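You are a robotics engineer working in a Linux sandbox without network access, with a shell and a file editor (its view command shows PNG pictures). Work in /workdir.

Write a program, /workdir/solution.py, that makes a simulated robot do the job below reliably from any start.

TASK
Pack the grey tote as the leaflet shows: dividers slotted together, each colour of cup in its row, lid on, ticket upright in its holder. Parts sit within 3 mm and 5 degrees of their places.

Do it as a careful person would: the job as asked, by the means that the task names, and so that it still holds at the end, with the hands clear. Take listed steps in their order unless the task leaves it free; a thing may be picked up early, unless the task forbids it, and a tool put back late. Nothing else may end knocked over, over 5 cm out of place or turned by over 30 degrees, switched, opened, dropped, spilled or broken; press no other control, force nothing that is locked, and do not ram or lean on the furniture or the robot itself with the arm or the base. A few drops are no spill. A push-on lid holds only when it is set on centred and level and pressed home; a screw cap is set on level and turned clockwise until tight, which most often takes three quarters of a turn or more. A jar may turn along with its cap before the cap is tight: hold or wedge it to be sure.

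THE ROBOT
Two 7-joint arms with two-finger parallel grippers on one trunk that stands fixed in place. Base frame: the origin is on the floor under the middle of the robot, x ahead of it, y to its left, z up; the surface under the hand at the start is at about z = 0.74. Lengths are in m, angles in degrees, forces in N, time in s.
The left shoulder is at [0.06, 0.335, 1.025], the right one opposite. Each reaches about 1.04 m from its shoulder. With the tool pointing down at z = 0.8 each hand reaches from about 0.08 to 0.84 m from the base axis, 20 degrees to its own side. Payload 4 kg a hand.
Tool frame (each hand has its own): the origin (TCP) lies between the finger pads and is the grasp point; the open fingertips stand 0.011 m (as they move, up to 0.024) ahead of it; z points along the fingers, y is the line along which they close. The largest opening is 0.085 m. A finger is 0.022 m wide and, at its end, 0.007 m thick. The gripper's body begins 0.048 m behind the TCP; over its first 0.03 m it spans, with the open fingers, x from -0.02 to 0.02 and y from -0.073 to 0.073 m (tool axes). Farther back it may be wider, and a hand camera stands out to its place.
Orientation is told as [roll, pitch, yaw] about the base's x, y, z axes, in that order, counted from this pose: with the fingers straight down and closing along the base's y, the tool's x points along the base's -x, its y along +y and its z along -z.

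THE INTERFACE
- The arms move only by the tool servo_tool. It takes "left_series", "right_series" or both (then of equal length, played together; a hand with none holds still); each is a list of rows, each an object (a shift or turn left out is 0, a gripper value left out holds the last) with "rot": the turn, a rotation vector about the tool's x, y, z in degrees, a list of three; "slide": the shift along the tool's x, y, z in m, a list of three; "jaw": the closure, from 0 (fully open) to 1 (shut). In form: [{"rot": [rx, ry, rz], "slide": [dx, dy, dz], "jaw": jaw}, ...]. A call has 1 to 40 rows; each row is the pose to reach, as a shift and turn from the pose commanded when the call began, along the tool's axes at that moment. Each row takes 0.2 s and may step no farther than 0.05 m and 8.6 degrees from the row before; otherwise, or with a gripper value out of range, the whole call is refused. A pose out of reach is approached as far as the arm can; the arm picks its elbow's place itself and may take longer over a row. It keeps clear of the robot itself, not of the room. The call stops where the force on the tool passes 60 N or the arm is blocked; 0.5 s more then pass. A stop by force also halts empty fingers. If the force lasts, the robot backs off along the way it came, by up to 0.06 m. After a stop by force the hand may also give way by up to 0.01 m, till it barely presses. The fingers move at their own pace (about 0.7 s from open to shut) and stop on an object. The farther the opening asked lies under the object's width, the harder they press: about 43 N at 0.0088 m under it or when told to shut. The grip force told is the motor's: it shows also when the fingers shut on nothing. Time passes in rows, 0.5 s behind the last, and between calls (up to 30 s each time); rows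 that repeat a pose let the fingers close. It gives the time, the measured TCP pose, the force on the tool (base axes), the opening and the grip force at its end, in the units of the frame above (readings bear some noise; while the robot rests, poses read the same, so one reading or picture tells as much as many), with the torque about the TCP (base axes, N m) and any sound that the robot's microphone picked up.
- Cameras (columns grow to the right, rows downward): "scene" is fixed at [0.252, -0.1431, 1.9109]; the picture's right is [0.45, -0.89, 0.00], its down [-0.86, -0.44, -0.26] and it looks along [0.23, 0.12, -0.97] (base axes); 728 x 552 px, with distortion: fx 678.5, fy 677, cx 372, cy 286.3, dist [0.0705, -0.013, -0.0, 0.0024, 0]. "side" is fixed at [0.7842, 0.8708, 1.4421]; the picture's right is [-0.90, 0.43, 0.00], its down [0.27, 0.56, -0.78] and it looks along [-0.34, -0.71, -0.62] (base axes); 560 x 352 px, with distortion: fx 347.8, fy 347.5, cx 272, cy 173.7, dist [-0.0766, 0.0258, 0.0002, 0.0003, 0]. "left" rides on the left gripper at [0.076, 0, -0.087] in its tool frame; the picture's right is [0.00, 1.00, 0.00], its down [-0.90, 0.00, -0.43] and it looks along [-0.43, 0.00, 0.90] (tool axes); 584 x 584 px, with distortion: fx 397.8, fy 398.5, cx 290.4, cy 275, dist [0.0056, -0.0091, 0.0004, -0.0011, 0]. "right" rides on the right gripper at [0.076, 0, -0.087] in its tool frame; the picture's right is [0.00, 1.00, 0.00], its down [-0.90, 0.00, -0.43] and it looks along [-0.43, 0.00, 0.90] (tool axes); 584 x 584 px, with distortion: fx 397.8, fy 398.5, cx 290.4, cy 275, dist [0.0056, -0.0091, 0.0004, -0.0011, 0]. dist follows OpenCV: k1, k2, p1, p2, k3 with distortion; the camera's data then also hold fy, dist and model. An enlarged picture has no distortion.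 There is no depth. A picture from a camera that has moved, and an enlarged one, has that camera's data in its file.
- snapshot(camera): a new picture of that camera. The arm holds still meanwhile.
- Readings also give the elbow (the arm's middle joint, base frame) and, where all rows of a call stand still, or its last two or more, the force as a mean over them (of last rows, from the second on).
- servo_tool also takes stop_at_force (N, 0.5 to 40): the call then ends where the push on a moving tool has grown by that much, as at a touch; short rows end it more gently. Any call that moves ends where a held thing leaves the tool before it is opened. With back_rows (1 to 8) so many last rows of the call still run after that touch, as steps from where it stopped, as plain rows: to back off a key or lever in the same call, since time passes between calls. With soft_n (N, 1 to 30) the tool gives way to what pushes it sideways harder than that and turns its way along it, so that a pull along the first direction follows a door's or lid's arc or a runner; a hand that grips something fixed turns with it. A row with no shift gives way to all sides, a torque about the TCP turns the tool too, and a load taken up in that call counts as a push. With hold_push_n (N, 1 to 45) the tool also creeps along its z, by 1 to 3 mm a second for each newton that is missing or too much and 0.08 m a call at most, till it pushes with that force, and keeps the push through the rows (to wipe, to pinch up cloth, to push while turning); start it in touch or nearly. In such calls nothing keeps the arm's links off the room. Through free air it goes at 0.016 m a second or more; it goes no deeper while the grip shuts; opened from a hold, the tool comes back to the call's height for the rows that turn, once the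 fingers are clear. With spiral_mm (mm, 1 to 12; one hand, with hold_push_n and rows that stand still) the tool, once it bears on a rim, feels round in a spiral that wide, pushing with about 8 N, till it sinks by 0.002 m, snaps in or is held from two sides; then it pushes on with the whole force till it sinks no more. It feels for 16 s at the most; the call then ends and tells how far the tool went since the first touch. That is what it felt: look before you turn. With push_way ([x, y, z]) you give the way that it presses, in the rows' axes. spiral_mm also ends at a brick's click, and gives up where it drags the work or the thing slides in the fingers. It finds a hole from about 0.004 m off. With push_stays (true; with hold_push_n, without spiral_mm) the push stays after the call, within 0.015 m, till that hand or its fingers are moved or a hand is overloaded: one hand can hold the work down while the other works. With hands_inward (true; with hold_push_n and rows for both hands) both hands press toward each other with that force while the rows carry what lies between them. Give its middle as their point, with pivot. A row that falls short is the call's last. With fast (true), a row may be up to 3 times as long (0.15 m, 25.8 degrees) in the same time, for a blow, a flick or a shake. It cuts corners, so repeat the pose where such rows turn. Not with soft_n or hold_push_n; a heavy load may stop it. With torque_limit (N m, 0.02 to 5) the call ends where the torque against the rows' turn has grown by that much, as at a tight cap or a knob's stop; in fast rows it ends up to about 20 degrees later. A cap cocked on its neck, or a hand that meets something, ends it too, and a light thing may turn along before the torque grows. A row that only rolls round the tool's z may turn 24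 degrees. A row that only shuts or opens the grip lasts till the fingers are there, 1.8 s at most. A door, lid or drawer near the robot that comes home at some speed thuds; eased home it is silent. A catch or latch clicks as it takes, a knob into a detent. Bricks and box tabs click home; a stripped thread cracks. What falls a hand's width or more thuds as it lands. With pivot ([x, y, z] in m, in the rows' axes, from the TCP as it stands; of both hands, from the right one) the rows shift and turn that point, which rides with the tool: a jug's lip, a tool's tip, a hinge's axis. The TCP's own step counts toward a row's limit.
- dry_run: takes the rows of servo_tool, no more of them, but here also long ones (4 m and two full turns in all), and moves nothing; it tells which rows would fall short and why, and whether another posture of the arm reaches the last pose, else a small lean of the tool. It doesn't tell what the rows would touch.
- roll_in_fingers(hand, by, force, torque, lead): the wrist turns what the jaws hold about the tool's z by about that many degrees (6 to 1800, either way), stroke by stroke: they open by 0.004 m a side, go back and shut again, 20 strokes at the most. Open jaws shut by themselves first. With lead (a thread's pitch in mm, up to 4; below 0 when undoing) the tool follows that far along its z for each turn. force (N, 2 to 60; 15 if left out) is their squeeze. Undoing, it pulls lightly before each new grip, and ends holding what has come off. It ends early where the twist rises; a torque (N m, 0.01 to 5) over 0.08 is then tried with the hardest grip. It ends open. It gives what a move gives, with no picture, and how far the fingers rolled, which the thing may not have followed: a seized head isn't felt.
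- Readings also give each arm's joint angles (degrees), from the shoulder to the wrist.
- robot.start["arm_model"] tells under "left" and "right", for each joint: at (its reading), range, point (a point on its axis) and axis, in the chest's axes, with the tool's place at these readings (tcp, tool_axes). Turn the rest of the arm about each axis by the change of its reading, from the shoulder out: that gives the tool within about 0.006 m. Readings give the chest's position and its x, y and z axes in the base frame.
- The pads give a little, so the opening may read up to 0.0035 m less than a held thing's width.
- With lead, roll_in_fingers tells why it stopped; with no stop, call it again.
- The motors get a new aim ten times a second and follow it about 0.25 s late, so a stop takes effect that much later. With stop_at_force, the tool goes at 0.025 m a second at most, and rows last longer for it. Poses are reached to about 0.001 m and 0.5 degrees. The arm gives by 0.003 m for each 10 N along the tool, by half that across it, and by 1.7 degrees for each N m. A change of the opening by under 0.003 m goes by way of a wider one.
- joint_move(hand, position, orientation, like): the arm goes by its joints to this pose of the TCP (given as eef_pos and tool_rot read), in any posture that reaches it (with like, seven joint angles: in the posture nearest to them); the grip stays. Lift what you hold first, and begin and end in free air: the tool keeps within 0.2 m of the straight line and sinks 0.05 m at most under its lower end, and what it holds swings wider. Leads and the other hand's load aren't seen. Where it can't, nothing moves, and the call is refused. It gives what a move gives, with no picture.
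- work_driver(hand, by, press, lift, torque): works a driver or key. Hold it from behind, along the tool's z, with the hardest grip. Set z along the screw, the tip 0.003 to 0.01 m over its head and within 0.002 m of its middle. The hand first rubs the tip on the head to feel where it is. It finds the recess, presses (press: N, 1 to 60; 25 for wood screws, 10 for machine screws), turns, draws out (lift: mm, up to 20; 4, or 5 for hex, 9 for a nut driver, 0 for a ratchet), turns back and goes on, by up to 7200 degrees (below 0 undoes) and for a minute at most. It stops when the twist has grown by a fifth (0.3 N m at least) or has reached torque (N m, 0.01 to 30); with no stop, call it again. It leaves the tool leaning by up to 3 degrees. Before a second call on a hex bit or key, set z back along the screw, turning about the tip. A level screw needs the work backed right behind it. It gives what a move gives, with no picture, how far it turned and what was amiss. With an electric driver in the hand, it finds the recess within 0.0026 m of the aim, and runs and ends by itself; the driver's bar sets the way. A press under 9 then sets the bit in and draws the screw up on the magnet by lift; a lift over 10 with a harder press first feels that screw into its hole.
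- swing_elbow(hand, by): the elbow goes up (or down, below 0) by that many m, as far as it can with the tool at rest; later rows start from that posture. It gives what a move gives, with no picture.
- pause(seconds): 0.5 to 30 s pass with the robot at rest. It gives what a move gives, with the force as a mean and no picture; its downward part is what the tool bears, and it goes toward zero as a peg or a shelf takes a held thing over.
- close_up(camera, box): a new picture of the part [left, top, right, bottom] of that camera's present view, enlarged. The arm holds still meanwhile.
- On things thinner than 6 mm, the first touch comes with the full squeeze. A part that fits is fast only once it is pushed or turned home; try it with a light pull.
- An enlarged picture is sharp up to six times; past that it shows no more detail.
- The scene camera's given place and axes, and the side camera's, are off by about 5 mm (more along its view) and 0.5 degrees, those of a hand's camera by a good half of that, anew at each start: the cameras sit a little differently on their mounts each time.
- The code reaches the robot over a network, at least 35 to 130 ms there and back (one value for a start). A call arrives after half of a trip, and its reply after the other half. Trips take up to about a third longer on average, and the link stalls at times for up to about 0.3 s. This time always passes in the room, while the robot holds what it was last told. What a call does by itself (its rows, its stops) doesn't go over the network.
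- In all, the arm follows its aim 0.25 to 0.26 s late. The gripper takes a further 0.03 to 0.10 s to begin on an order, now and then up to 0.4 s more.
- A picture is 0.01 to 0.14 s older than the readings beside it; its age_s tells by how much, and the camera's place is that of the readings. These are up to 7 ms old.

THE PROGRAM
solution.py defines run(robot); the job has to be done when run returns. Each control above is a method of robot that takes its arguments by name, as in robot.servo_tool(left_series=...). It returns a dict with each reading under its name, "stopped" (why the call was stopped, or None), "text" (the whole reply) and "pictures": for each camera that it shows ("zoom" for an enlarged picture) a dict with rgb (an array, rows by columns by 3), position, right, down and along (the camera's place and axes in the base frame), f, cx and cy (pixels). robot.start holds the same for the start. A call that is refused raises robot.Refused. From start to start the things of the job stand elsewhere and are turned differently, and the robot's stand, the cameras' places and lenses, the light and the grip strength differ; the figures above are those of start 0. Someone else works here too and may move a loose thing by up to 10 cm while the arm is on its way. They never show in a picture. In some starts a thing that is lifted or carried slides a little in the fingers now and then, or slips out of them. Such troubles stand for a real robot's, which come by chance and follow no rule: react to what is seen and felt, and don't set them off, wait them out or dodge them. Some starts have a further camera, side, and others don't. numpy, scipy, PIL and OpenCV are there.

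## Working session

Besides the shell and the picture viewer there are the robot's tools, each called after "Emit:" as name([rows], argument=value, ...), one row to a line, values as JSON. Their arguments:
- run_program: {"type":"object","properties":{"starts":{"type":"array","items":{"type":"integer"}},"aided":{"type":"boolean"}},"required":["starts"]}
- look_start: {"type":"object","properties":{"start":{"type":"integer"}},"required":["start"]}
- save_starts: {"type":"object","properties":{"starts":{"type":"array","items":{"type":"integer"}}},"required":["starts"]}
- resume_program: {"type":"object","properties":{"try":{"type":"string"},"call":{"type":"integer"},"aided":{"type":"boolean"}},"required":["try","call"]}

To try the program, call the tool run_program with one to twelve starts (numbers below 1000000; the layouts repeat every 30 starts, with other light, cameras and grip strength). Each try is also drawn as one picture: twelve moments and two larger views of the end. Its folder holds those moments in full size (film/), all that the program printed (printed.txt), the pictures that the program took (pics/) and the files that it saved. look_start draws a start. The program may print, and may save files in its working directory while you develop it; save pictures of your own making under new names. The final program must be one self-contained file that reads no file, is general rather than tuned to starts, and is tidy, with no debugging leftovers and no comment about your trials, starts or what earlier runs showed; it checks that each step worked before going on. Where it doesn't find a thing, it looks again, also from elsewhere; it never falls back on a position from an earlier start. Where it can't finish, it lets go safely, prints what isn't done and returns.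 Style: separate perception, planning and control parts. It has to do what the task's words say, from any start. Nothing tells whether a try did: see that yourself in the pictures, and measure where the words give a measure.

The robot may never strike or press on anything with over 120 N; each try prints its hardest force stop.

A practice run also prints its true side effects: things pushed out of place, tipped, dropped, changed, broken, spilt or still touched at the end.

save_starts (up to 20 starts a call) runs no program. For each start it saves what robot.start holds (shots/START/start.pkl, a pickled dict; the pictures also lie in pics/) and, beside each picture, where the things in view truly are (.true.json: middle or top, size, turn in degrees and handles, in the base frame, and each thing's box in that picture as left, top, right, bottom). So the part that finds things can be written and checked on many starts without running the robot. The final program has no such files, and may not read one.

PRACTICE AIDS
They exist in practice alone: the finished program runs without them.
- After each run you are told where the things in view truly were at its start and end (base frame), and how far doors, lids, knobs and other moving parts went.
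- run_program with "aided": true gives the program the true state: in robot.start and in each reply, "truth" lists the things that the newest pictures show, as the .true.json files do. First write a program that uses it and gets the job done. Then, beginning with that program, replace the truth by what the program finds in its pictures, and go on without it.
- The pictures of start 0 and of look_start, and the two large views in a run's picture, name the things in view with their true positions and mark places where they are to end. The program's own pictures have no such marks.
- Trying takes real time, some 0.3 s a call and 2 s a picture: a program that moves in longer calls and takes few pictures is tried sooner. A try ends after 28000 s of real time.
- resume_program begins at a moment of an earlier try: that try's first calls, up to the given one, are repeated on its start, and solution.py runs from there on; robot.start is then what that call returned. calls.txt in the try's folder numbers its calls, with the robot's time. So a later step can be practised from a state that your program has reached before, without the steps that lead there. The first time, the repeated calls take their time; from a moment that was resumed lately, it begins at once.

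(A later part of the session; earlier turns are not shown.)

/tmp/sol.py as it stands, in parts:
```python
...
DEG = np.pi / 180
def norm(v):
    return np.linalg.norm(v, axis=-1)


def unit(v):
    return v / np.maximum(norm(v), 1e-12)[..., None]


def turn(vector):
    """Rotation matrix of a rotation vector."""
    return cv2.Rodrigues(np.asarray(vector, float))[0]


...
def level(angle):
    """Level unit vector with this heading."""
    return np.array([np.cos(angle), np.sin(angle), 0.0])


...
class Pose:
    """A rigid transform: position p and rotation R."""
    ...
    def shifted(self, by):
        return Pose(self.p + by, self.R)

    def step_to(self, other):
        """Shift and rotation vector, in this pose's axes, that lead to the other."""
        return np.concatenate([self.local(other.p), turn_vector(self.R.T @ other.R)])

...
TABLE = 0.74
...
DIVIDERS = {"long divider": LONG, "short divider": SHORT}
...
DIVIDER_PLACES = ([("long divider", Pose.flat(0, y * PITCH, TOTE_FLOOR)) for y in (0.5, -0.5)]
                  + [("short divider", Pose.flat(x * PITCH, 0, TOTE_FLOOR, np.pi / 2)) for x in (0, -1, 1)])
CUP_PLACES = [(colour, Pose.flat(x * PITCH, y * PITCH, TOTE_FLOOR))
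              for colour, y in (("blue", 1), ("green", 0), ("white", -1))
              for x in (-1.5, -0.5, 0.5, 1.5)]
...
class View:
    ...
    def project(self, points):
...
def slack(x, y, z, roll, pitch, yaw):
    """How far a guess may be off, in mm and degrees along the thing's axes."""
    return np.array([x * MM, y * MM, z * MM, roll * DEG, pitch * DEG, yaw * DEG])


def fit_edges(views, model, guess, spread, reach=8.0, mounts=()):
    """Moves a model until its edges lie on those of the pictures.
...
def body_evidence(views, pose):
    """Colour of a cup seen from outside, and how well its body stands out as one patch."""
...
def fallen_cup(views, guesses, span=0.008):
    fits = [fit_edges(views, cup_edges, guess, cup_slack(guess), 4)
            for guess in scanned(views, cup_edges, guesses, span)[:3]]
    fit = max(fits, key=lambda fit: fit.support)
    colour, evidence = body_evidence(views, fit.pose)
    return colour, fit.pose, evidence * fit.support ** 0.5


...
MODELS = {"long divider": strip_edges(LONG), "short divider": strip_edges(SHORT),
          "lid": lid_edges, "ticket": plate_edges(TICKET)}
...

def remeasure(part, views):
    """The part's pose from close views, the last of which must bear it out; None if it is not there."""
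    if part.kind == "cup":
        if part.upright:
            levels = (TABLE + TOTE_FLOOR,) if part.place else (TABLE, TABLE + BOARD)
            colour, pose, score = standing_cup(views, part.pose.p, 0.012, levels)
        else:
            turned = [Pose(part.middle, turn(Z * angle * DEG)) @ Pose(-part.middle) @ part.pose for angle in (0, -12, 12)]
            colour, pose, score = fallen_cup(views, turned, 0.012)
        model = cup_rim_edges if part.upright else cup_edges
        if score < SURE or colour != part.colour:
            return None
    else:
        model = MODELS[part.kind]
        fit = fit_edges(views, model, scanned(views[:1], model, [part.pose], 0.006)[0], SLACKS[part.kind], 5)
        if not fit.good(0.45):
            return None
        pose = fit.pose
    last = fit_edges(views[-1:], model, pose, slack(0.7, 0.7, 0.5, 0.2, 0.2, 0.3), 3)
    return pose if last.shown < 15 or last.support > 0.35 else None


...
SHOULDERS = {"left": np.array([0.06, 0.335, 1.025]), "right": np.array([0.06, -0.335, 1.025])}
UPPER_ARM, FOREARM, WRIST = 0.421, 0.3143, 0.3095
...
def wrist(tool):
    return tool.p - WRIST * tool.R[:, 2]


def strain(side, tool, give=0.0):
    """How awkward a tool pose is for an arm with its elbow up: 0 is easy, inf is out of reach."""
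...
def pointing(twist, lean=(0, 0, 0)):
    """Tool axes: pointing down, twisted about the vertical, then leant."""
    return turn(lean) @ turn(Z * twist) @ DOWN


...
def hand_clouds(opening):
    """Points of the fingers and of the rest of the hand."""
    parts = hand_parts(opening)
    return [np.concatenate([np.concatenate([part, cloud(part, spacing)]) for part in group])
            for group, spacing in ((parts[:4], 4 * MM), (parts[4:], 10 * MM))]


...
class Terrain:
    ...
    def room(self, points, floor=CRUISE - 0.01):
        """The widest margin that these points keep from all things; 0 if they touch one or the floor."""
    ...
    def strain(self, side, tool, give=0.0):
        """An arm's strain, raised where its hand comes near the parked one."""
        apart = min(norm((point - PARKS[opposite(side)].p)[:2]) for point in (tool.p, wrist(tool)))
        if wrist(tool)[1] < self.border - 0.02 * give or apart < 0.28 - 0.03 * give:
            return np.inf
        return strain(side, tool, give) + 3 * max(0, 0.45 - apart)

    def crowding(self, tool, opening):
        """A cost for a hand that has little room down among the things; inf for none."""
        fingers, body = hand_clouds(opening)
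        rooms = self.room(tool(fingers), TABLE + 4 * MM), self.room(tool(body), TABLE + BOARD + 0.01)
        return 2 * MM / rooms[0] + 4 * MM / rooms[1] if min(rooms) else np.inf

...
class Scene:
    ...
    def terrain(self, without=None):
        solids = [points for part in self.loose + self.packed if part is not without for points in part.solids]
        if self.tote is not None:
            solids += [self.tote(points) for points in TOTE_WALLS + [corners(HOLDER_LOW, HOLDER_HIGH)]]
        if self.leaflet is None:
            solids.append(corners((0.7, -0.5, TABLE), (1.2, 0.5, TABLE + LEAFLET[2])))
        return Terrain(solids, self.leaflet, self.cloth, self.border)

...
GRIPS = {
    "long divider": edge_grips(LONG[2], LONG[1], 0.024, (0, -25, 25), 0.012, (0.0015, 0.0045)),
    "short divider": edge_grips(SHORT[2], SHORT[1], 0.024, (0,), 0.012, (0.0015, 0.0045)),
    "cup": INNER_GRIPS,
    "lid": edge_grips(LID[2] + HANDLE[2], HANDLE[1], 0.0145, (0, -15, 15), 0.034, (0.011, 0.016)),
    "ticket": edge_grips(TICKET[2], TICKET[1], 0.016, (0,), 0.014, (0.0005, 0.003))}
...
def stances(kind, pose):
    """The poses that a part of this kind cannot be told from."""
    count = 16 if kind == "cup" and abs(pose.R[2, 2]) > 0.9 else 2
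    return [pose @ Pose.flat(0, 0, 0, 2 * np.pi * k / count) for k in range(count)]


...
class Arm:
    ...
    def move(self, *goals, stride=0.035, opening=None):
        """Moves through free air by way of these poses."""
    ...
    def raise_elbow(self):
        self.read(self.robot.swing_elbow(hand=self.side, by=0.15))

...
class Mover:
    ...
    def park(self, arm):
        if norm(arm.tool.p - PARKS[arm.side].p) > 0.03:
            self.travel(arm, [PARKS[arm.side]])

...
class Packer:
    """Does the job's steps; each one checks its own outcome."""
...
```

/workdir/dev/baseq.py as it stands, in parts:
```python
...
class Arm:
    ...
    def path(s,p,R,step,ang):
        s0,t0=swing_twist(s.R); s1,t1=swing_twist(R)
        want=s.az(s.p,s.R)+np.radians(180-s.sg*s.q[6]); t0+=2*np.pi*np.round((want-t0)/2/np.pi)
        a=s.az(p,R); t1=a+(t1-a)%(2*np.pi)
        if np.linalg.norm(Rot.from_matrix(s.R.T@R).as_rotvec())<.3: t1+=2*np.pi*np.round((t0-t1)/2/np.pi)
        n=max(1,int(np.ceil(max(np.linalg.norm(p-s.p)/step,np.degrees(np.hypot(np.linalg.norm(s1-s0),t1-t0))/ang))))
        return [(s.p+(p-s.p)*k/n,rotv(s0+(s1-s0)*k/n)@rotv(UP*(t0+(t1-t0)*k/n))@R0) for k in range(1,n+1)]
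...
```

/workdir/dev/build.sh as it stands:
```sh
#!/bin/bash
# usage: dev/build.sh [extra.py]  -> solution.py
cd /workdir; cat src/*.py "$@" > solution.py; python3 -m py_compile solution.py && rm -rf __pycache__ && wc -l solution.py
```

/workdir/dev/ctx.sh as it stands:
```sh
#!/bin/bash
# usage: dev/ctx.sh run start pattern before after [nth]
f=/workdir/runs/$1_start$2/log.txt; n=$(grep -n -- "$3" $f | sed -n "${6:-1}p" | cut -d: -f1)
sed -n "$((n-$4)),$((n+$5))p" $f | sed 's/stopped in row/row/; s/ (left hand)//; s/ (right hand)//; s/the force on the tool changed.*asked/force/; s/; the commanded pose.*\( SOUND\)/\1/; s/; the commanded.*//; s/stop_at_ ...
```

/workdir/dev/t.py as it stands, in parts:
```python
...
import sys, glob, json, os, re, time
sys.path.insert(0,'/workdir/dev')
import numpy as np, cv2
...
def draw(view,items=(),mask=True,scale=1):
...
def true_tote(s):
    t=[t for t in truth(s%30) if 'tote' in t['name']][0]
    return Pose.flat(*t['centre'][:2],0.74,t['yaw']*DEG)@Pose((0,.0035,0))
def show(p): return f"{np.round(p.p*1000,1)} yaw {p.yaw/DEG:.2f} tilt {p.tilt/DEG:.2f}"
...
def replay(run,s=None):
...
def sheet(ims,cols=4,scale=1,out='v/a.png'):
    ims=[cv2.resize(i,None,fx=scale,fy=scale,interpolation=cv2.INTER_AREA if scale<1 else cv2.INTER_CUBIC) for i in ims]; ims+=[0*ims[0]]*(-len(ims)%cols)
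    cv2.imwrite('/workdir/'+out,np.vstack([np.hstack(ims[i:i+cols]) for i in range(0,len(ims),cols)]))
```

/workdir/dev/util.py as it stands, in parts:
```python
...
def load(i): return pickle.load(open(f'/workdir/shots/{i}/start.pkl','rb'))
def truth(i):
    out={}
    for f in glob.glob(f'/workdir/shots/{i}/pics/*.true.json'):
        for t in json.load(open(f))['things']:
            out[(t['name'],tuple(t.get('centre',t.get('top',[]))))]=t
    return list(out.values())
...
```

```bash
cd /workdir && cat > /tmp/a.py <<'E'
import sys; sys.path.insert(0,'/workdir/dev')
from t import *
ims=[]
for s,idx in ((125,(71,72,80,81)),(129,(72,73,99,100))):
    R=replay('016',s)
    for i in idx:
        v=R[i]
        cups=[p for p in v.scene.loose if p.name=='green cup' and not p.upright]
        c=min(cups,key=lambda c:norm(v.project(c.middle)-(290,200)))
        ims.append(draw(v,[(c.pose,cup_edges)]))
        if 'close' not in v.tag:
            vs=[R[i-1],v]
            print(s,i,show(c.pose),'remeasure',remeasure(c,vs))
            turned = [Pose(c.middle, turn(Z * angle * DEG)) @ Pose(-c.middle) @ c.pose for angle in (0, -12, 12)]
            col,pose,score=fallen_cup(vs,turned,.012); last=fit_edges(vs[-1:],cup_edges,pose,slack(0.7, 0.7, 0.5, 0.2, 0.2, 0.3),3)
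            print('   ',col,show(pose),score,body_evidence(vs,pose),body_evidence(vs[:1],pose),last.support,last.shown)
sheet(ims,4,0.7)
E
python3 /tmp/a.py; W=170 dev/ctx.sh 016 125 "did not get there" 10 1;  W=170 dev/ctx.sh 016 129 "did not get there" 14 1
```

```text
125 72 [ 621.9 -243.1  768. ] yaw 143.64 tilt 87.28 remeasure None
    green [ 619.7 -244.7  767.3] yaw 144.60 tilt 86.61 0.46156398699054746 ('green', np.float64(0.5714285714285714)) ('green', np.float64(0.7857142857142857)) 0.8703703703703703 108
125 81 [ 621.1 -243.   767.8] yaw 149.96 tilt 87.11 remeasure None
    green [ 618.5 -244.5  766.7] yaw 149.61 tilt 86.42 0.36227797821459334 ('green', np.float64(0.44642857142857145)) ('green', np.float64(0.6607142857142857)) 0.8333333333333334 108
129 73 [584.4 -30.6 761.2] yaw 88.79 tilt 88.05 remeasure None
    green [584.6 -29.8 759. ] yaw 90.26 tilt 86.59 0.5372403767042618 ('green', np.float64(0.6964285714285714)) ('green', np.float64(1.0)) 0.5700934579439252 107
129 100 [584.4 -29.7 761.2] yaw 89.27 tilt 87.53 remeasure None
    green [584.5 -29.  759.7] yaw 90.26 tilt 86.34 0.49758891088868634 ('green', np.float64(0.6696428571428571)) ('green', np.float64(0.9464285714285714)) 0.6448598130841121 107
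[450] STOCK white cup [ 793.8 -475.   739.9] yaw 0.0 tilt 0.0
[450] STOCK flats 130 cloth 23844 tote [599.1  62.8 740. ] yaw -167.2 tilt 0.0
[450] SETBACK measure the green cup is no longer where it was
[450] REGROUP the green cup is no longer where it was
[451] s r 12  [ 360.  -377.6  979.1] w84.6 el1 F [0.1 0.  0.5]  
[452] s l 15  [ 724.5  334.2 1115.5] w85.0 el43 F [-0.6  0.3 -0.8]  
[453]    look 98 l choose/parts/look_again/sweep
[454] s l 6  [ 519.3  336.  1120.4] w85.0 el29 F [ 0.2  0.1 -0.2]  
[455]    look 99 l choose/parts/look_again/sweep
[456] s l 8  [ 564.8  129.5 1120.4] w85.0 el80 F [-0.5 -0.5 -0.7]  
[456] REGROUP the left arm did not get there: None
[457] s l 9  [ 691.3  398.2 1108.5] w85.0 el76 F [0.5 0.1 0.3]  
[465] MEASURE green cup [584.4 -29.7 761.2] yaw 89.3 tilt 87.5 shift [ 0.1 -0.1  1.9]
[466]    swing l 0  [537.1  20.9 880.6] w85.2 el48 F [ 0.2 -0.2  0.1]  
[467] s l 16  [570.4  12.8 858.3] w60.1 el43 F [-0.9 -0.9 -0.1]  
[468]    swing l 0  [570.3  12.5 858.5] w60.1 el31 F [-0.5 -0.2 -0.4]  
[469] s l 6  [583.3   7.6 850.5] w60.1 el31 F [-0.7 -0.8 -0.9]  
[470]    look 100 l pack/fill/choose/take
[471]    swing l 0  [582.8   8.  851.3] w60.1 el25 F [-0.2 -0.3 -0.4]  
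[472] s l 16  [ 701.7  284.2 1073.1] w85.2 el37 F [-0.1  0.5  0.6]  
[473]    swing l 0  [ 701.6  283.8 1073.5] w85.2 el20 F [-0.4  0.1  0.6]  
[474] s l 3  [ 725.1  333.3 1116.2] w85.2 el28 F [ 0.2  0.  -0.4]  
[475]    look 101 l take/measure/look_again/sweep
[476] s l 6  [ 519.9  337.  1119.1] w85.2 el17 F [0.  0.2 0.1]  
[477]    look 102 l take/measure/look_again/sweep
[478] s l 8  [ 565.7  129.9 1121.6] w85.2 el81 F [ 0.1 -0.2  0.3]  
[478] SETBACK measure the left arm did not get there: None
[478] REGROUP the left arm did not get there: None
```

View /workdir/v/a.png

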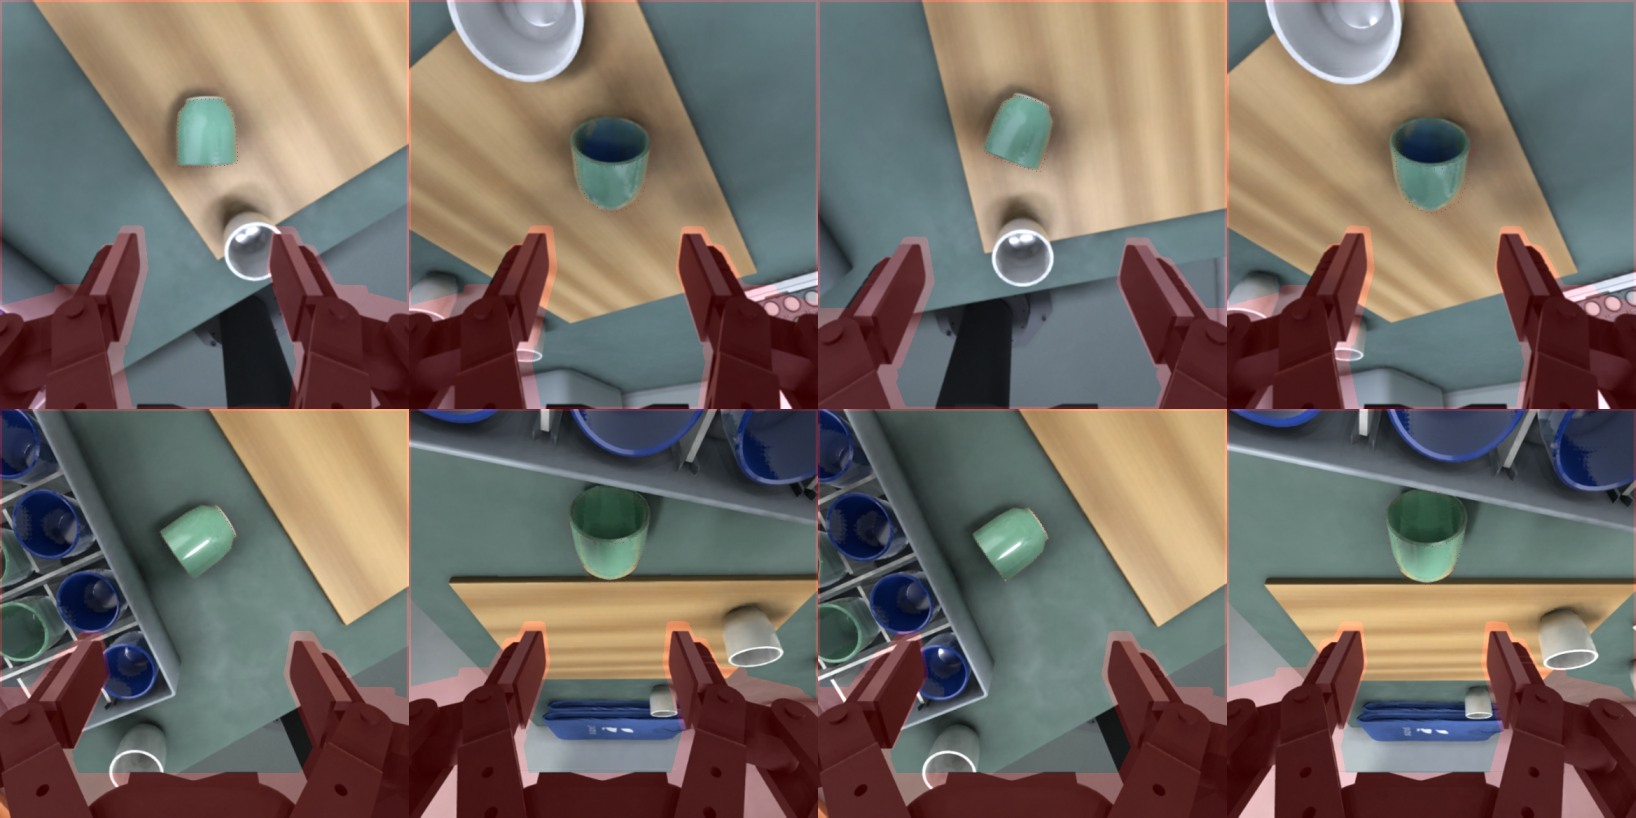

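```bash
cd /workdir && cat > /tmp/a.py <<'E'
import sys; sys.path.insert(0,'/workdir/dev')
from t import *
def comps(side,tool):
    arm = wrist(tool) - SHOULDERS[side]; length = norm(arm); way = arm / length
    along = (UPPER_ARM ** 2 - FOREARM ** 2 + length ** 2) / (2 * length)
    forearm = unit(arm - way * along - unit(Z - way[2] * way) * np.sqrt(max(0,UPPER_ARM ** 2 - along ** 2)))
    x, y, z = forearm @ tool.R
    bend, roll = np.arccos(np.clip(z, -1, 1)) / DEG, np.arctan2(y, x) / DEG
    square = unit(tool.R @ (y, -x, 0)) @ unit(np.array([-way[1], way[0], 0]))
    return f'len {length:.3f} bend {bend:.0f} roll {roll:.0f} square {square:.2f} elev {np.arcsin(way[2])/DEG:.0f}'
import pickle
for s in (125,129):
    data=pickle.load(open(f'runs/016_start{s}/data.pkl','rb'))
    for i,e in enumerate(data):
        if 'sweep' in e['tag'] and e['side']=='left': print(s,i,e['call'],e['p'],comps('left',Pose(e['p'],e['R'])))
E
python3 /tmp/a.py | head -30; grep -h "el[4-9][0-9]\|el1[0-9][0-9]" runs/016_start*/log.txt | grep -c . ; grep -h -A1 "el[5-9][0-9]\|el1[0-9][0-9]" runs/016_start*/log.txt | grep look | awk '{print $4,$5}' | sort | uniq -c | sort -rn | head; grep -v "servo\|swing\|STOCK\|sweep" runs/016_start131/log.txt | tail -n 22 | cut -c1-140
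```

```text
125 0 10 [0.71 0.34 1.11] len 0.693 bend 88 roll 54 square 0.98 elev 34
125 1 12 [0.43 0.34 1.11] len 0.483 bend 71 roll 65 square 0.97 elev 52
125 2 14 [0.46 0.08 1.11] len 0.561 bend 75 roll 65 square 0.96 elev 42
125 44 217 [0.64 0.44 1.09] len 0.588 bend 61 roll 32 square 0.97 elev 36
125 45 219 [0.36 0.44 1.09] len 0.415 bend 64 roll 12 square 0.94 elev 57
125 46 221 [0.41 0.17 1.09] len 0.423 bend 51 roll 84 square 0.99 elev 53
125 73 390 [0.72 0.34 1.11] len 0.709 bend 92 roll 4 square 0.99 elev 33
125 74 392 [0.52 0.34 1.12] len 0.602 bend 89 roll 9 square 0.99 elev 42
125 75 394 [0.58 0.09 1.12] len 0.698 bend 104 roll 0 square 1.00 elev 35
125 82 413 [0.7  0.34 1.11] len 0.688 bend 87 roll 53 square 0.98 elev 34
125 83 415 [0.43 0.34 1.11] len 0.486 bend 72 roll 64 square 0.97 elev 52
125 84 417 [0.46 0.08 1.11] len 0.559 bend 74 roll 64 square 0.96 elev 43
125 91 436 [0.64 0.44 1.09] len 0.587 bend 61 roll 33 square 0.97 elev 36
125 92 438 [0.36 0.44 1.09] len 0.410 bend 63 roll 11 square 0.93 elev 58
125 93 440 [0.41 0.17 1.09] len 0.424 bend 51 roll 84 square 0.99 elev 54
125 98 453 [0.72 0.33 1.12] len 0.710 bend 93 roll 5 square 0.99 elev 33
125 99 455 [0.52 0.34 1.12] len 0.603 bend 89 roll 9 square 0.99 elev 42
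125 100 458 [0.69 0.4  1.11] len 0.661 bend 78 roll -29 square 0.99 elev 35
125 101 460 [0.41 0.4  1.11] len 0.459 bend 66 roll -37 square 0.99 elev 55
125 102 462 [0.46 0.12 1.11] len 0.521 bend 64 roll 5 square 1.00 elev 46
125 108 477 [0.64 0.44 1.09] len 0.587 bend 61 roll 33 square 0.97 elev 36
125 109 479 [0.36 0.44 1.09] len 0.407 bend 62 roll 12 square 0.93 elev 58
125 110 481 [0.41 0.17 1.09] len 0.423 bend 51 roll 85 square 0.98 elev 53
125 115 494 [0.72 0.34 1.12] len 0.709 bend 92 roll 4 square 0.99 elev 33
125 116 496 [0.52 0.34 1.12] len 0.602 bend 89 roll 9 square 0.99 elev 42
129 0 9 [0.71 0.34 1.11] len 0.690 bend 87 roll 54 square 0.98 elev 33
129 1 11 [0.43 0.34 1.11] len 0.484 bend 71 roll 65 square 0.97 elev 52
129 2 13 [0.46 0.08 1.11] len 0.562 bend 75 roll 65 square 0.96 elev 42
129 65 379 [0.64 0.44 1.09] len 0.588 bend 61 roll 32 square 0.97 elev 36
129 66 381 [0.36 0.44 1.09] len 0.413 bend 63 roll 11 square 0.93 elev 57
44
      4 l choose/parts/look_again/sweep
      2 l take/measure/look_again/sweep
      1 l fill/choose/look_again/sweep
[106] LOWER left -0.1
[113]    look 29 l pack/fill/slot_divider/bring
[113] TOTE [709. -54. 740.] yaw -177.9 tilt 0.0
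[121] LOWER left 1.3
[123] PRESS 782.4
[130]    look 30 l pack/sits/inspect
[130] TOTE [709.9 -54.4 740. ] yaw -177.7 tilt 0.0
[130] PACKED short divider [-0.   0.   0.9  0.   0.  -0. ]
[130] STEP a short divider t=333 cpu=32
[147] TOTE [709.9 -54.5 740. ] yaw -177.8 tilt 0.0
[147] REGROUP no arm can bring a short divider to its place
[165] TOTE [709.8 -55.1 740. ] yaw -177.9 tilt 0.0
[165] REGROUP no arm can bring a short divider to its place
[181] TOTE [710.1 -55.  740. ] yaw -177.8 tilt 0.0
[181] REGROUP no arm can bring a short divider to its place
[197] TOTE [710.5 -54.9 740. ] yaw -177.8 tilt 0.0
[197] REGROUP no arm can bring a short divider to its place
[214] TOTE [710.4 -55.  740. ] yaw -177.8 tilt 0.0
[214] REGROUP no arm can bring a short divider to its place
[232] TOTE [710.5 -54.6 740. ] yaw -177.8 tilt 0.0
[232] REGROUP no arm can bring a short divider to its place
[233] END t=804 cpu=167
```

```bash
cd /workdir && n=$(grep -n "STEP a long divider" runs/016_start132/log.txt | sed -n 2p | cut -d: -f1); sed -n "$n,+75p" runs/016_start132/log.txt | sed 's/stopped in row/row/; s/ (left hand)//; s/ (right hand)//; s/the force on the tool changed.*asked/force/; s/; the commanded.*//; s/stop_at_force/saf/; s/    servo/ s/' | cut -c1-150; grep "STOCK.*div\|STOCK flats" runs/016_start132/log.txt | head -6; ls runs/016_start132 runs/016_start132/film
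```

```text
[101] STEP a long divider t=253 cpu=26
[101] TAKE long divider [502.7 475.9 747.3] yaw 85.7 tilt 0.0 left cost 0.64 free 0.012 pitch -0
[102] s l 16  [473.2 447.9 958.8] w11.9 el0 F [-0.5  0.  -0.2]  
[103] s l 4  [447.  480.6 961.9] w11.9 el1 F [ 0.7 -0.8  0.3]  
[104]    look 27 l pack/fill/take/close_views
[104] MEASURE long divider [503.  482.4 747.4] yaw 85.7 tilt 0.0 shift [0.3 6.5 0. ]
[105] s l 15  [501.5 484.3 854.5] w11.9 el13 F [ 0.3  0.2 -0.1]  
[106]    look 28 l pack/fill/take
[106] MEASURE long divider [503.7 487.4 747.3] yaw 85.7 tilt 0.0 shift [ 0.8  5.  -0. ]
[107] s l 4  [502.6 488.3 812.8] w11.9 el13 F [0.3 0.  0.9]  
[108] s l 1  [503.3 487.4 813.1] w11.9 el12 F [ 0.3  0.1 -0.2]  
[109] s l 2 {'saf': 6} [503.3 485.4 784.3] w11.9 el13 F [ 0.5 -0.1 -0.6]  
[109] LOWER left 0.5
[110] s l 1  [503.1 485.9 784.1] w11.9 el13 F [-0.4  0.4  0.8]  
[111] s l 1  [503.5 487.2 783.4] w11.9 el12 F [-0.3  0.3  0.3]  
[112] s l 1  [503.7 487.5 783.3] w11.9 el12 F [ 0.1  0.4 -0.1]  
[113] s l 1  [503.8 487.8 784.3] w2.9 el13 F [ 0.1 -0.1 -0.5]  
[114] s l 7  [503.  487.9 866.9] w2.9 el13 F [ 0.1  0.  -0.8]  
[115] s l 13  [577.8 177.1 865. ] w2.9 el0 F [-0.4 -0.8  1. ]  
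[116]    look 29 l pack/fill/slot_divider/bring
[116] TOTE [577.9 204.3 740. ] yaw 0.9 tilt 0.0
[117] s l 2  [577.2 177.6 844.2] w2.9 el0 F [ 0.3  0.1 -0.1]  
[118] s l 1  [577.5 176.2 844.2] w2.9 el0 F [-0.6 -0.3 -0.1]  
[119] s l 1  [578.8 175.5 844.2] w2.9 el1 F [-0.5  0.8 -0.4]  
[120] s l 4 {'saf': 15} [579.1 176.8 802.3] w2.9 el0 F [-0.8 -0.4  2.7] STOP row 4: the force on the tool changed by as much as w 
[120] LOWER left 23.8
[121] s l 6  [579.5 175.1 868.3] w2.9 el1 F [-0.2 -0.2 -0.4]  
[122] s l 1  [580.1 173.6 866.8] w2.9 el1 F [-0.1  0.2 -0.6]  
[123]    look 30 l pack/fill/slot_divider/bring
[123] TOTE [577.9 204.1 740. ] yaw 1.0 tilt 0.0
[124] s l 2  [578.7 174.1 846.4] w2.9 el1 F [ 0.  -0.2  0. ]  
[125] s l 1  [579.3 175.2 844.9] w2.9 el1 F [-0.6 -0.5 -0.9]  
[126] s l 1  [578.3 175.8 845.1] w2.9 el0 F [0.4 0.  0.1]  
[127] s l 4 {'saf': 15} [578.4 173.6 801.9] w2.9 el1 F [0.3 0.  0.9] STOP row 4: the force on the tool changed by as much as w 
[127] LOWER left 23.4
[128] s l 6  [579.2 176.  867.9] w2.9 el0 F [ 0.2  0.3 -0.2]  
[129] s l 1  [578.6 176.4 868.1] w2.9 el1 F [0.  0.  0.3]  
[130]    look 31 l pack/fill/slot_divider/bring
[130] TOTE [577.9 203.5 740. ] yaw 1.1 tilt 0.0
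[131] s l 2  [576.2 175.2 844.4] w2.9 el0 F [-0.1 -0.4  0.3]  
[132] s l 1  [576.3 174.9 843.6] w2.9 el1 F [ 0.4 -0.8 -0.1]  
[133] s l 1  [576.3 174.9 843.8] w2.9 el0 F [-0.4  0.4 -1.1]  
[134] s l 1  [577.2 174.2 844.9] w2.9 el1 F [0.5 0.5 0.3]  
[135] s l 1  [577.1 174.1 843.7] w2.9 el0 F [ 0.1 -0.2  0. ]  
[136] s l 1  [576.9 174.  843.7] w2.9 el1 F [-0.4  0.7 -0.1]  
[137] s l 1  [577.4 174.6 844.8] w2.9 el1 F [ 0.  -0.4 -0.1]  
[138] s l 4 {'saf': 15} [577.9 173.3 801.4] w2.9 el0 F [-0.9  1.3  1.1] STOP row 4: the force on the tool changed by as much as w 
[138] LOWER left 22.9
[139] s l 6  [578.6 174.6 866.4] w2.9 el0 F [ 0.1  0.6 -0.7]  
[140] s l 1  [578.5 175.4 865.7] w2.9 el0 F [-0.4 -0.4  0.2]  
[141]    look 32 l pack/fill/slot_divider/bring
[141] TOTE [577.9 203.3 740. ] yaw 1.1 tilt 0.0
[142] s l 2  [580.  174.5 845.1] w2.9 el0 F [ 0.5 -0.1 -0.6]  
[143] s l 4 {'saf': 15} [580.7 175.9 801.7] w2.9 el1 F [-2.2 -0.4  1.7] STOP row 4: the force on the tool changed by as much as w 
[143] LOWER left 23.2
[144] s l 6  [580.4 175.1 866. ] w2.9 el0 F [ 0.6 -1.3 -1.1]  
[145] s l 1  [577.7 174.1 865.5] w2.9 el0 F [-0.1  0.5  1.4]  
[146]    look 33 l pack/fill/slot_divider/bring
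[146] TOTE [578.  203.1 740. ] yaw 1.2 tilt 0.0
[147] s l 2  [574.6 174.7 843.2] w2.9 el0 F [-0.3  0.1  0.3]  
[148] s l 1  [575.3 174.4 844. ] w2.9 el0 F [ 0.  -0.3  0.5]  
[149] s l 4 {'saf': 15} [576. 174. 801.] w2.9 el1 F [ 0.7 -0.1 -1. ] STOP row 4: the force on the tool changed by as much as w 
[149] LOWER left 22.5
[150] s l 6  [574.9 171.2 865.9] w2.9 el0 F [ 0.3  0.8 -0.3]  
[151] s l 1  [577.6 172.3 865.3] w2.9 el0 F [1.  0.1 0.9]  
[152]    look 34 l pack/fill/slot_divider/bring
[152] TOTE [578.  203.1 740. ] yaw 1.2 tilt 0.0
[153] s l 2  [581.8 173.3 843.9] w2.9 el0 F [-0.8 -0.4  0. ]  
[154] s l 1  [581.7 173.3 843.6] w2.9 el0 F [ 1.1 -0.5 -0.2]  
[155] s l 1  [581.4 174.6 843.9] w2.9 el0 F [-0.3  0.2 -0.6]  
[156] s l 1  [581.6 174.7 843.8] w2.9 el0 F [-1.  -0.3  0. ]  
[157] s l 1  [581.1 174.5 844.6] w2.9 el0 F [ 0.1  0.1 -0.2]  
[158] s l 1  [581.6 174.8 844.9] w2.9 el0 F [-0.3  0.4 -0.3]  
[159] s l 4 {'saf': 15} [582.2 175.7 801.2] w2.9 el0 F [ 0.4 -0.1  2.4] STOP row 4: the force on the tool changed by as much as w 
[159] LOWER left 22.7
[159] REGROUP the long divider does not go in
[49] STOCK long divider [477.6 495.9 747.2] yaw 85.7 tilt 0.0
[49] STOCK short divider [429.  557.1 748.3] yaw 85.6 tilt 0.0
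[49] STOCK short divider [452.7 517.8 747.7] yaw 85.7 tilt 0.1
[49] STOCK short divider [402.5 559.2 748.2] yaw 85.6 tilt 0.0
[49] STOCK long divider [502.7 475.9 747.3] yaw 85.7 tilt 0.0
[49] STOCK flats 183 cloth 27220 tote [576.5 204.4 740. ] yaw 1.2 tilt 0.0
runs/016_start132:
calls.txt
data.pkl
film
film.png
log.txt
pics
printed.txt
solution.py

runs/016_start132/film:
00_0s.png
01_26s.png
02_49s.png
03_72s.png
04_111s.png
05_131s.png
06_166s.png
07_197s.png
08_244s.png
09_306s.png
10_361s.png
11_436s.png
```

```bash
cd /workdir && cat > /tmp/a.py <<'E'
import sys; sys.path.insert(0,'/workdir/dev')
from t import *
print([ (t['name'],t['centre'],t['yaw']) for t in truth(12) if 'divider' in t['name']])
R=replay('016',132); ims=[]
for i in (27,28,29,0):
    v=R[i]
    items=[(p.pose,MODELS[p.kind]) for p in v.scene.loose if p.kind in DIVIDERS]
    if v.load: items.append((v.tool@v.load.pose,MODELS[v.load.kind]))
    ims.append(draw(v,items,False))
sheet(ims,2,1.3)
E
python3 /tmp/a.py
```

```text
[('long divider', [0.479, 0.514, 0.766], -94.0), ('long divider', [0.506, 0.512, 0.766], -94.0), ('short divider', [0.403, 0.558, 0.766], -94.0), ('short divider', [0.429, 0.556, 0.766], -94.0), ('short divider', [0.453, 0.516, 0.766], -94.0)]
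```

View /workdir/v/a.png

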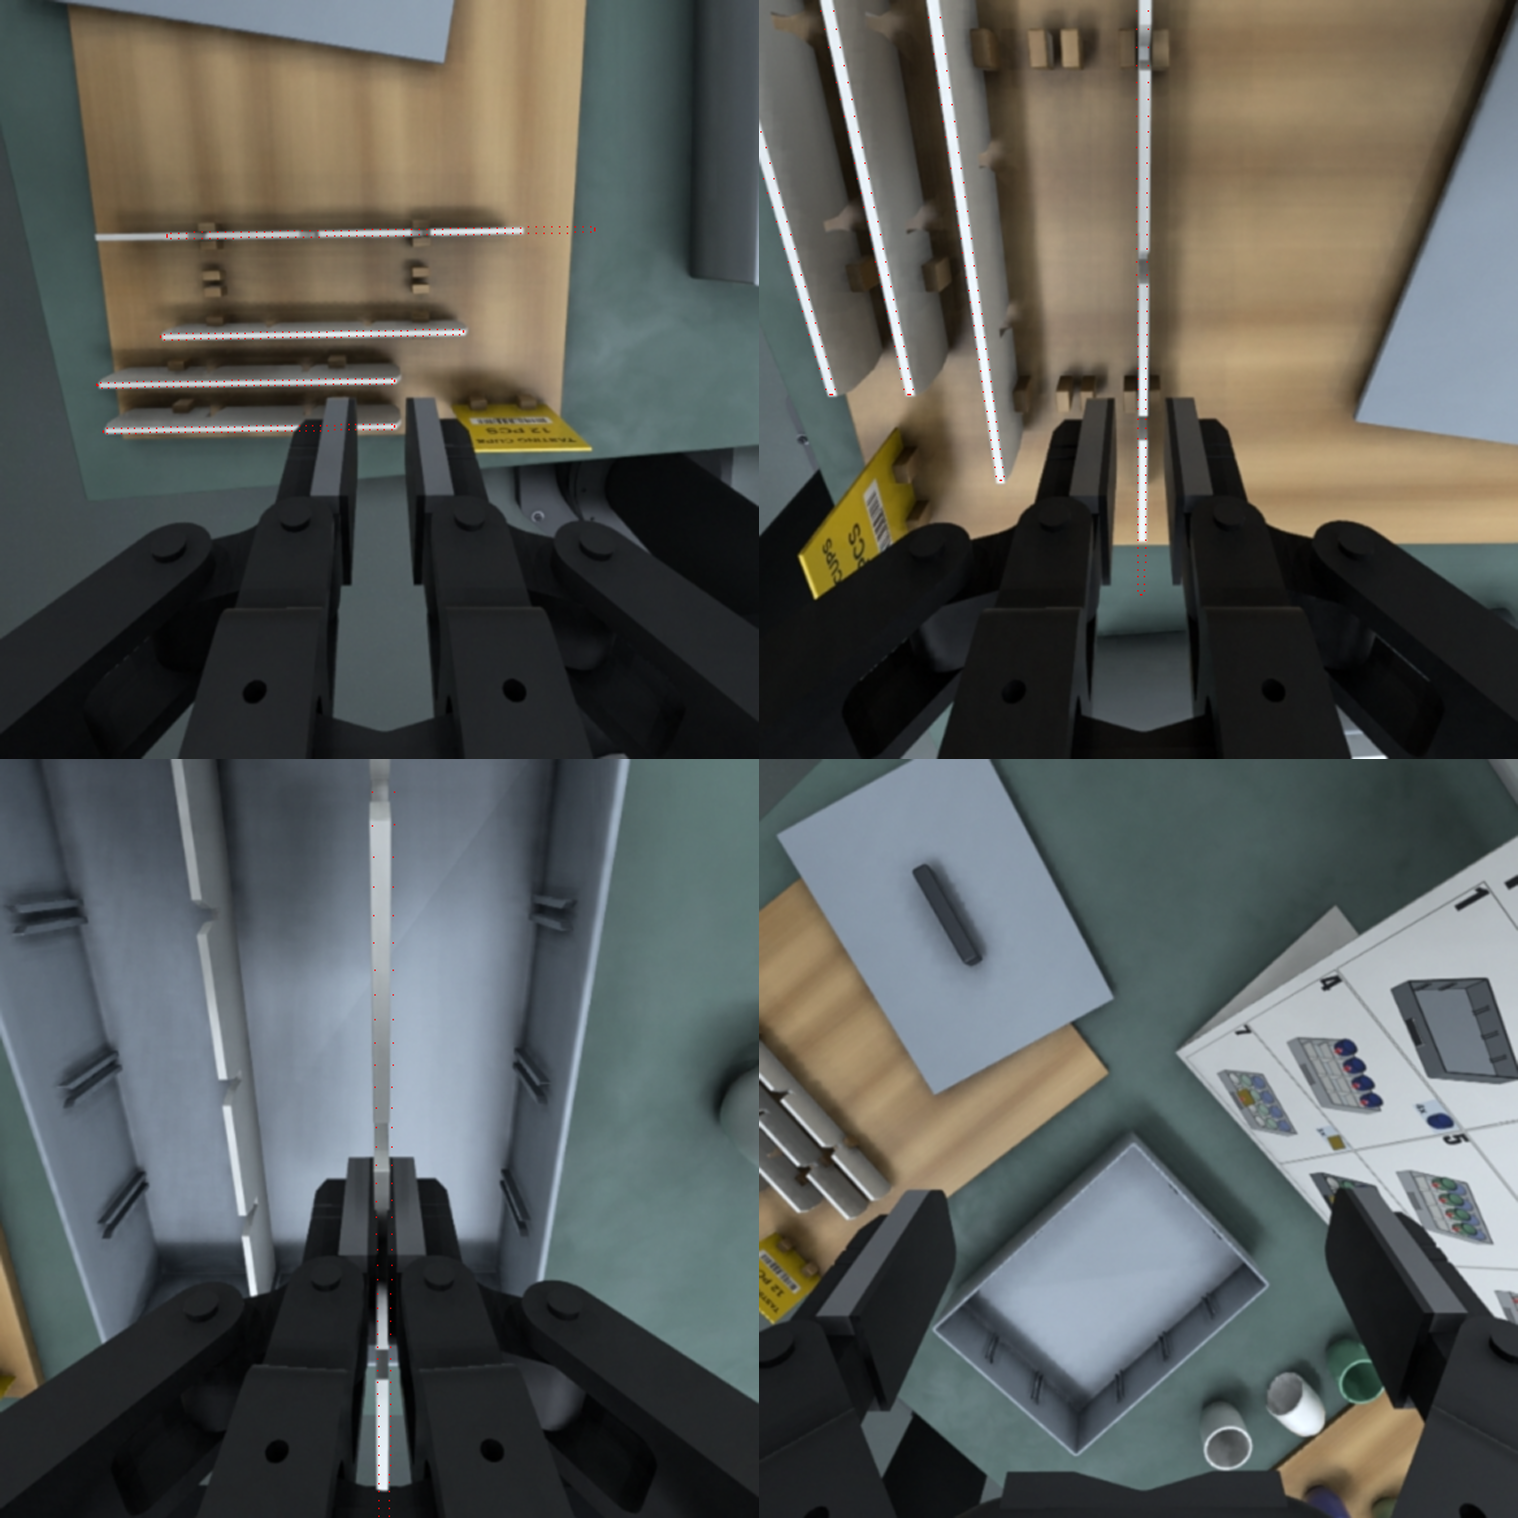

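```bash
cd /workdir && cat > /tmp/a.py <<'E'
import sys; sys.path.insert(0,'/workdir/dev')
from t import *
R=replay('016',131); v=R[len(R)-1]; sc=v.scene
kind,place=DIVIDER_PLACES[len(sc.packed)]; goal=sc.tote@place; print(show(goal)); T=sc.terrain()
for side in SHOULDERS:
  for g in GRIPS[kind]:
    for st in stances(kind,goal):
        tool=st@g.tool; L=norm(wrist(tool)-SHOULDERS[side]); L2=norm(wrist(tool)+Z*.08-SHOULDERS[side])
        if L<.74: print(side,f'pitch {np.arctan2(-g.tool.R[0,2],-g.tool.R[2,2])/DEG:.0f} L {L:.3f} {L2:.3f}',T.strain(side,tool),T.strain(side,tool.shifted(Z*.08)),T.crowding(tool,g.free), [T.room(tool(c),TABLE) for c in hand_clouds(g.free)])
xs=[]
for s in range(30):
    t=true_tote(s); far=max(min(norm((t(p.p)-SHOULDERS[k])[:2]) for k in SHOULDERS) for _,p in DIVIDER_PLACES); farc=max(min(norm((t(p.p)-SHOULDERS[k])[:2]) for k in SHOULDERS) for _,p in CUP_PLACES)
    d=np.array([q['centre'] for q in truth(s) if 'divider' in q['name']])
    print(s,show(t),f'{far:.3f} {farc:.3f}', d[:,:2].min(0),d[:,:2].max(0))
E
python3 /tmp/a.py
```

```text
[768.4 -52.8 744. ] yaw -87.81 tilt 0.00
left pitch -30 L 0.738 0.745 inf inf 1.0 [0.004, 0.008]
left pitch 30 L 0.738 0.745 inf inf 1.0 [0.004, 0.008]
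left pitch -38 L 0.725 0.730 inf inf 1.5 [0.002, 0.008]
left pitch 38 L 0.725 0.730 inf inf 1.5 [0.002, 0.008]
right pitch 20 L 0.734 0.744 inf inf 0.75 [0.004, 0.016]
right pitch -20 L 0.734 0.744 inf inf 0.75 [0.004, 0.016]
right pitch -30 L 0.725 0.732 inf inf 1.0 [0.004, 0.008]
right pitch 30 L 0.725 0.732 inf inf 1.0 [0.004, 0.008]
right pitch -38 L 0.721 0.725 0.6444926946096069 inf 2.0 [0.002, 0.004]
right pitch 38 L 0.721 0.725 0.7140919158507633 inf 2.0 [0.002, 0.004]
0 [481.5  58.6 740. ] yaw 96.00 tilt 0.00 0.543 0.580 [0.39 0.36] [0.49 0.4 ]
1 [585.5 -15.8 740. ] yaw 25.00 tilt 0.00 0.664 0.698 [0.44 0.35] [0.55 0.39]
2 [608.4  56.3 740. ] yaw -102.00 tilt 0.00 0.643 0.679 [0.44 0.37] [0.55 0.41]
3 [567.  -37.7 740. ] yaw -17.00 tilt 0.00 0.628 0.690 [0.53 0.31] [0.63 0.36]
4 [692.5 -12.3 740. ] yaw -95.00 tilt 0.00 0.735 0.765 [0.5  0.32] [0.61 0.36]
5 [600.7  59.6 740. ] yaw -168.00 tilt 0.00 0.653 0.711 [0.51 0.35] [0.61 0.39]
6 [683.6 -43.3 740. ] yaw 79.00 tilt 0.00 0.712 0.761 [0.49 0.27] [0.59 0.31]
7 [523.5  70.  740. ] yaw -90.00 tilt 0.00 0.565 0.611 [0.34 0.41] [0.45 0.45]
8 [533.    0.1 740. ] yaw -146.00 tilt 0.00 0.602 0.667 [0.34 0.31] [0.45 0.35]
9 [630.4 144.6 740. ] yaw 170.00 tilt 0.00 0.659 0.697 [0.45 0.46] [0.56 0.51]
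10 [490.6 -50.3 740. ] yaw 78.00 tilt 0.00 0.551 0.594 [0.39 0.26] [0.5 0.3]
11 [706.1 -52.5 740. ] yaw -178.00 tilt 0.00 0.759 0.801 [0.5  0.32] [0.6  0.37]
12 [576.9 204.5 740. ] yaw 1.00 tilt 0.00 0.589 0.633 [0.4  0.51] [0.51 0.56]
13 [704.3  -9.9 740. ] yaw -72.00 tilt 0.00 0.750 0.775 [0.49 0.3 ] [0.6  0.34]
14 [660.3 -53.9 740. ] yaw -71.00 tilt 0.00 0.692 0.724 [0.49 0.26] [0.59 0.3 ]
15 [531.5 -17.2 740. ] yaw 93.00 tilt 0.00 0.594 0.617 [0.4  0.32] [0.5  0.36]
16 [562.6  91.9 740. ] yaw -153.00 tilt 0.00 0.595 0.658 [0.4  0.41] [0.51 0.45]
17 [569.9  55.6 740. ] yaw 62.00 tilt 0.00 0.610 0.644 [0.41 0.41] [0.52 0.44]
18 [602.5  39.5 740. ] yaw 82.00 tilt 0.00 0.645 0.682 [0.43 0.35] [0.54 0.39]
19 [656.5  95.9 740. ] yaw -91.00 tilt 0.00 0.670 0.730 [0.55 0.42] [0.65 0.46]
20 [526.5  56.5 740. ] yaw 172.00 tilt 0.00 0.597 0.633 [0.43 0.41] [0.54 0.45]
21 [543.5  -8.4 740. ] yaw -134.00 tilt 0.00 0.604 0.668 [0.44 0.32] [0.55 0.36]
22 [577.2  22.7 740. ] yaw -112.00 tilt 0.00 0.633 0.658 [0.43 0.4 ] [0.54 0.43]
23 [602.1 139.5 740. ] yaw -1.00 tilt 0.00 0.631 0.678 [0.38 0.41] [0.49 0.45]
24 [597.8 -33.5 740. ] yaw 4.00 tilt 0.00 0.669 0.696 [0.4  0.25] [0.51 0.29]
25 [640.5 -28.8 740. ] yaw 87.00 tilt 0.00 0.681 0.721 [0.45 0.32] [0.55 0.36]
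26 [531.6 -37.5 740. ] yaw 7.00 tilt 0.00 0.611 0.637 [0.4  0.34] [0.5  0.38]
27 [545.5  37.9 740. ] yaw -91.00 tilt 0.00 0.594 0.634 [0.4  0.35] [0.51 0.39]
28 [597.5  33.1 740. ] yaw -89.00 tilt 0.00 0.642 0.681 [0.39 0.36] [0.49 0.4 ]
29 [646.9 132.5 740. ] yaw 2.00 tilt 0.00 0.675 0.723 [0.45 0.52] [0.56 0.56]
```

```bash
cd /workdir && cat > dev/x_reach.py <<'E'

def run(robot):
    np.set_printoptions(precision=1, suppress=True)
    packer = Packer(robot); m = packer.mover
    arm = m.arm('right'); m.park(arm); arm.raise_elbow()
    for pitch in (30,):
        ahead = -5 * DEG
        R = pointing(np.pi + ahead, np.cross(level(ahead), Z) * pitch * DEG)
        for L in (0.70, 0.72, 0.726, 0.729, 0.731, 0.733, 0.735):
            w = SHOULDERS['right'] + unit(level(ahead) + Z * 0.2) * L
            goal = Pose(w + WRIST * R[:, 2], R)
            errs = []
            for k in range(4):
                try: arm.move(goal, stride=0.035 if k == 0 else 0.005)
                except Setback as e: print(e)
                errs.append(goal.step_to(arm.tool) * [1e3, 1e3, 1e3, 57.3, 57.3, 57.3])
            r = robot.pause(seconds=0.5)
            print(L, goal.p * 1000, r['right_joint angles'], f'sag {arm.sag/DEG:.0f}', np.round([norm(e[:3]) for e in errs], 1), errs[-1], r['right_wrist_force'])
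            arm.move(goal.shifted(-level(ahead) * 0.03))
E
dev/build.sh dev/x_reach.py
```

```text
1927 solution.py
```

Emit:
run_program(starts=[11])

```text
start 11: the program ran to its end; ended at 62 s after 50 calls; force stops 0; side effects: none; picture: runs/017_start11/film.png
truly, at the start (base frame, m): grey tote middle [0.706, -0.049, 0.769], turned -178.0 degrees; long divider middle [0.577, 0.325, 0.766], turned -94.0 degrees; long divider middle [0.604, 0.323, 0.766], turned -94.0 degrees; short divider middle [0.501, 0.368, 0.766], turned -94.0 degrees; short divider middle [0.527, 0.366, 0.766], turned -94.0 degrees; short divider middle [0.551, 0.327, 0.766], turned -94.0 degrees; white tasting cup middle [0.532, -0.144, 0.763], turned -119.0 degrees; white tasting cup middle [0.731, -0.585, 0.763], turned 158.0 degrees; white tasting cup middle [0.711, -0.498, 0.771], turned 179.0 degrees; white tasting cup middle [0.973, -0.426, 0.763], turned -126.0 degrees; green tasting cup middle [0.506, -0.329, 0.771], turned 107.0 degrees; green tasting cup middle [0.64, -0.466, 0.771], turned 55.0 degrees; green tasting cup middle [0.744, -0.229, 0.763], turned -176.0 degrees; green tasting cup middle [0.651, -0.336, 0.771], turned -12.0 degrees; blue tasting cup middle [0.553, -0.584, 0.763], turned -71.0 degrees; blue tasting cup middle [0.878, -0.413, 0.761], turned 95.0 degrees
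truly, at the end (base frame, m): grey tote middle [0.706, -0.049, 0.769], turned -178.0 degrees; long divider middle [0.577, 0.325, 0.766], turned -94.0 degrees; long divider middle [0.604, 0.323, 0.766], turned -94.0 degrees; short divider middle [0.501, 0.368, 0.766], turned -94.0 degrees; short divider middle [0.527, 0.366, 0.766], turned -94.0 degrees; short divider middle [0.551, 0.327, 0.766], turned -94.0 degrees; white tasting cup middle [0.532, -0.144, 0.763], turned -119.0 degrees; white tasting cup middle [0.731, -0.585, 0.763], turned 158.0 degrees; white tasting cup middle [0.711, -0.498, 0.771], turned 179.0 degrees; white tasting cup middle [0.973, -0.426, 0.763], turned -126.0 degrees; green tasting cup middle [0.506, -0.329, 0.771], turned 107.0 degrees; green tasting cup middle [0.64, -0.466, 0.771], turned 55.0 degrees; green tasting cup middle [0.744, -0.229, 0.763], turned -176.0 degrees; green tasting cup middle [0.651, -0.336, 0.771], turned -12.0 degrees; blue tasting cup middle [0.553, -0.584, 0.763], turned -71.0 degrees; blue tasting cup middle [0.878, -0.413, 0.761], turned 95.0 degrees
0.7 [ 898.  -408.3  894.2] [0.1, 63.8, 21.1, 36.3, -23.7, 52.2, 9.1] sag 19 [1.8 1.6 0.4 0.3] [-0.2  0.2  0.1 -0.   0.   0.2] [0.8, -0.8, 0.2]
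0.72 [ 917.5 -410.   898.2] [-1.8, 69.1, 21.5, 23.1, -23.0, 59.4, 5.9] sag 20 [2.5 1.  0.8 1.2] [ 0.7  0.9  0.2 -0.  -0.1  0. ] [-0.2, 0.8, 0.0]
0.726 [ 923.4 -410.5  899.3] [-2.7, 71.4, 21.4, 17.5, -22.5, 62.4, 4.5] sag 19 [1.4 0.9 1.2 0.5] [ 0.5 -0.1  0.  -0.  -0.  -0. ] [0.5, -0.4, 0.1]
0.729 [ 926.3 -410.8  899.9] [-2.9, 72.6, 23.4, 14.5, -24.3, 64.1, 4.1] sag 17 [1.9 0.4 0.5 0.5] [ 0.3  0.1  0.3 -0.  -0.  -0. ] [-1.1, 0.0, 0.6]
0.731 [ 928.2 -411.   900.3] [-3.5, 73.9, 23.1, 11.0, -23.9, 65.9, 3.2] sag 14 [1.8 1.1 0.5 0.4] [ 0.2  0.   0.4 -0.  -0.1  0. ] [0.5, -0.5, 0.1]
0.733 [ 930.2 -411.1  900.7] [-3.7, 74.2, 22.8, 10.5, -23.6, 66.0, 3.0] sag 15 [2.2 1.7 0.7 0.8] [-0.4  0.7 -0.1 -0.   0.1 -0. ] [-0.2, -0.2, -0.2]
0.735 [ 932.1 -411.3  901.1] [-5.0, 77.3, 22.9, 2.5, -23.1, 70.4, 0.9] sag 0 [1.3 0.6 0.7 0.6] [-0.4 -0.4 -0.  -0.  -0.  -0. ] [0.2, 0.0, 0.3]
```

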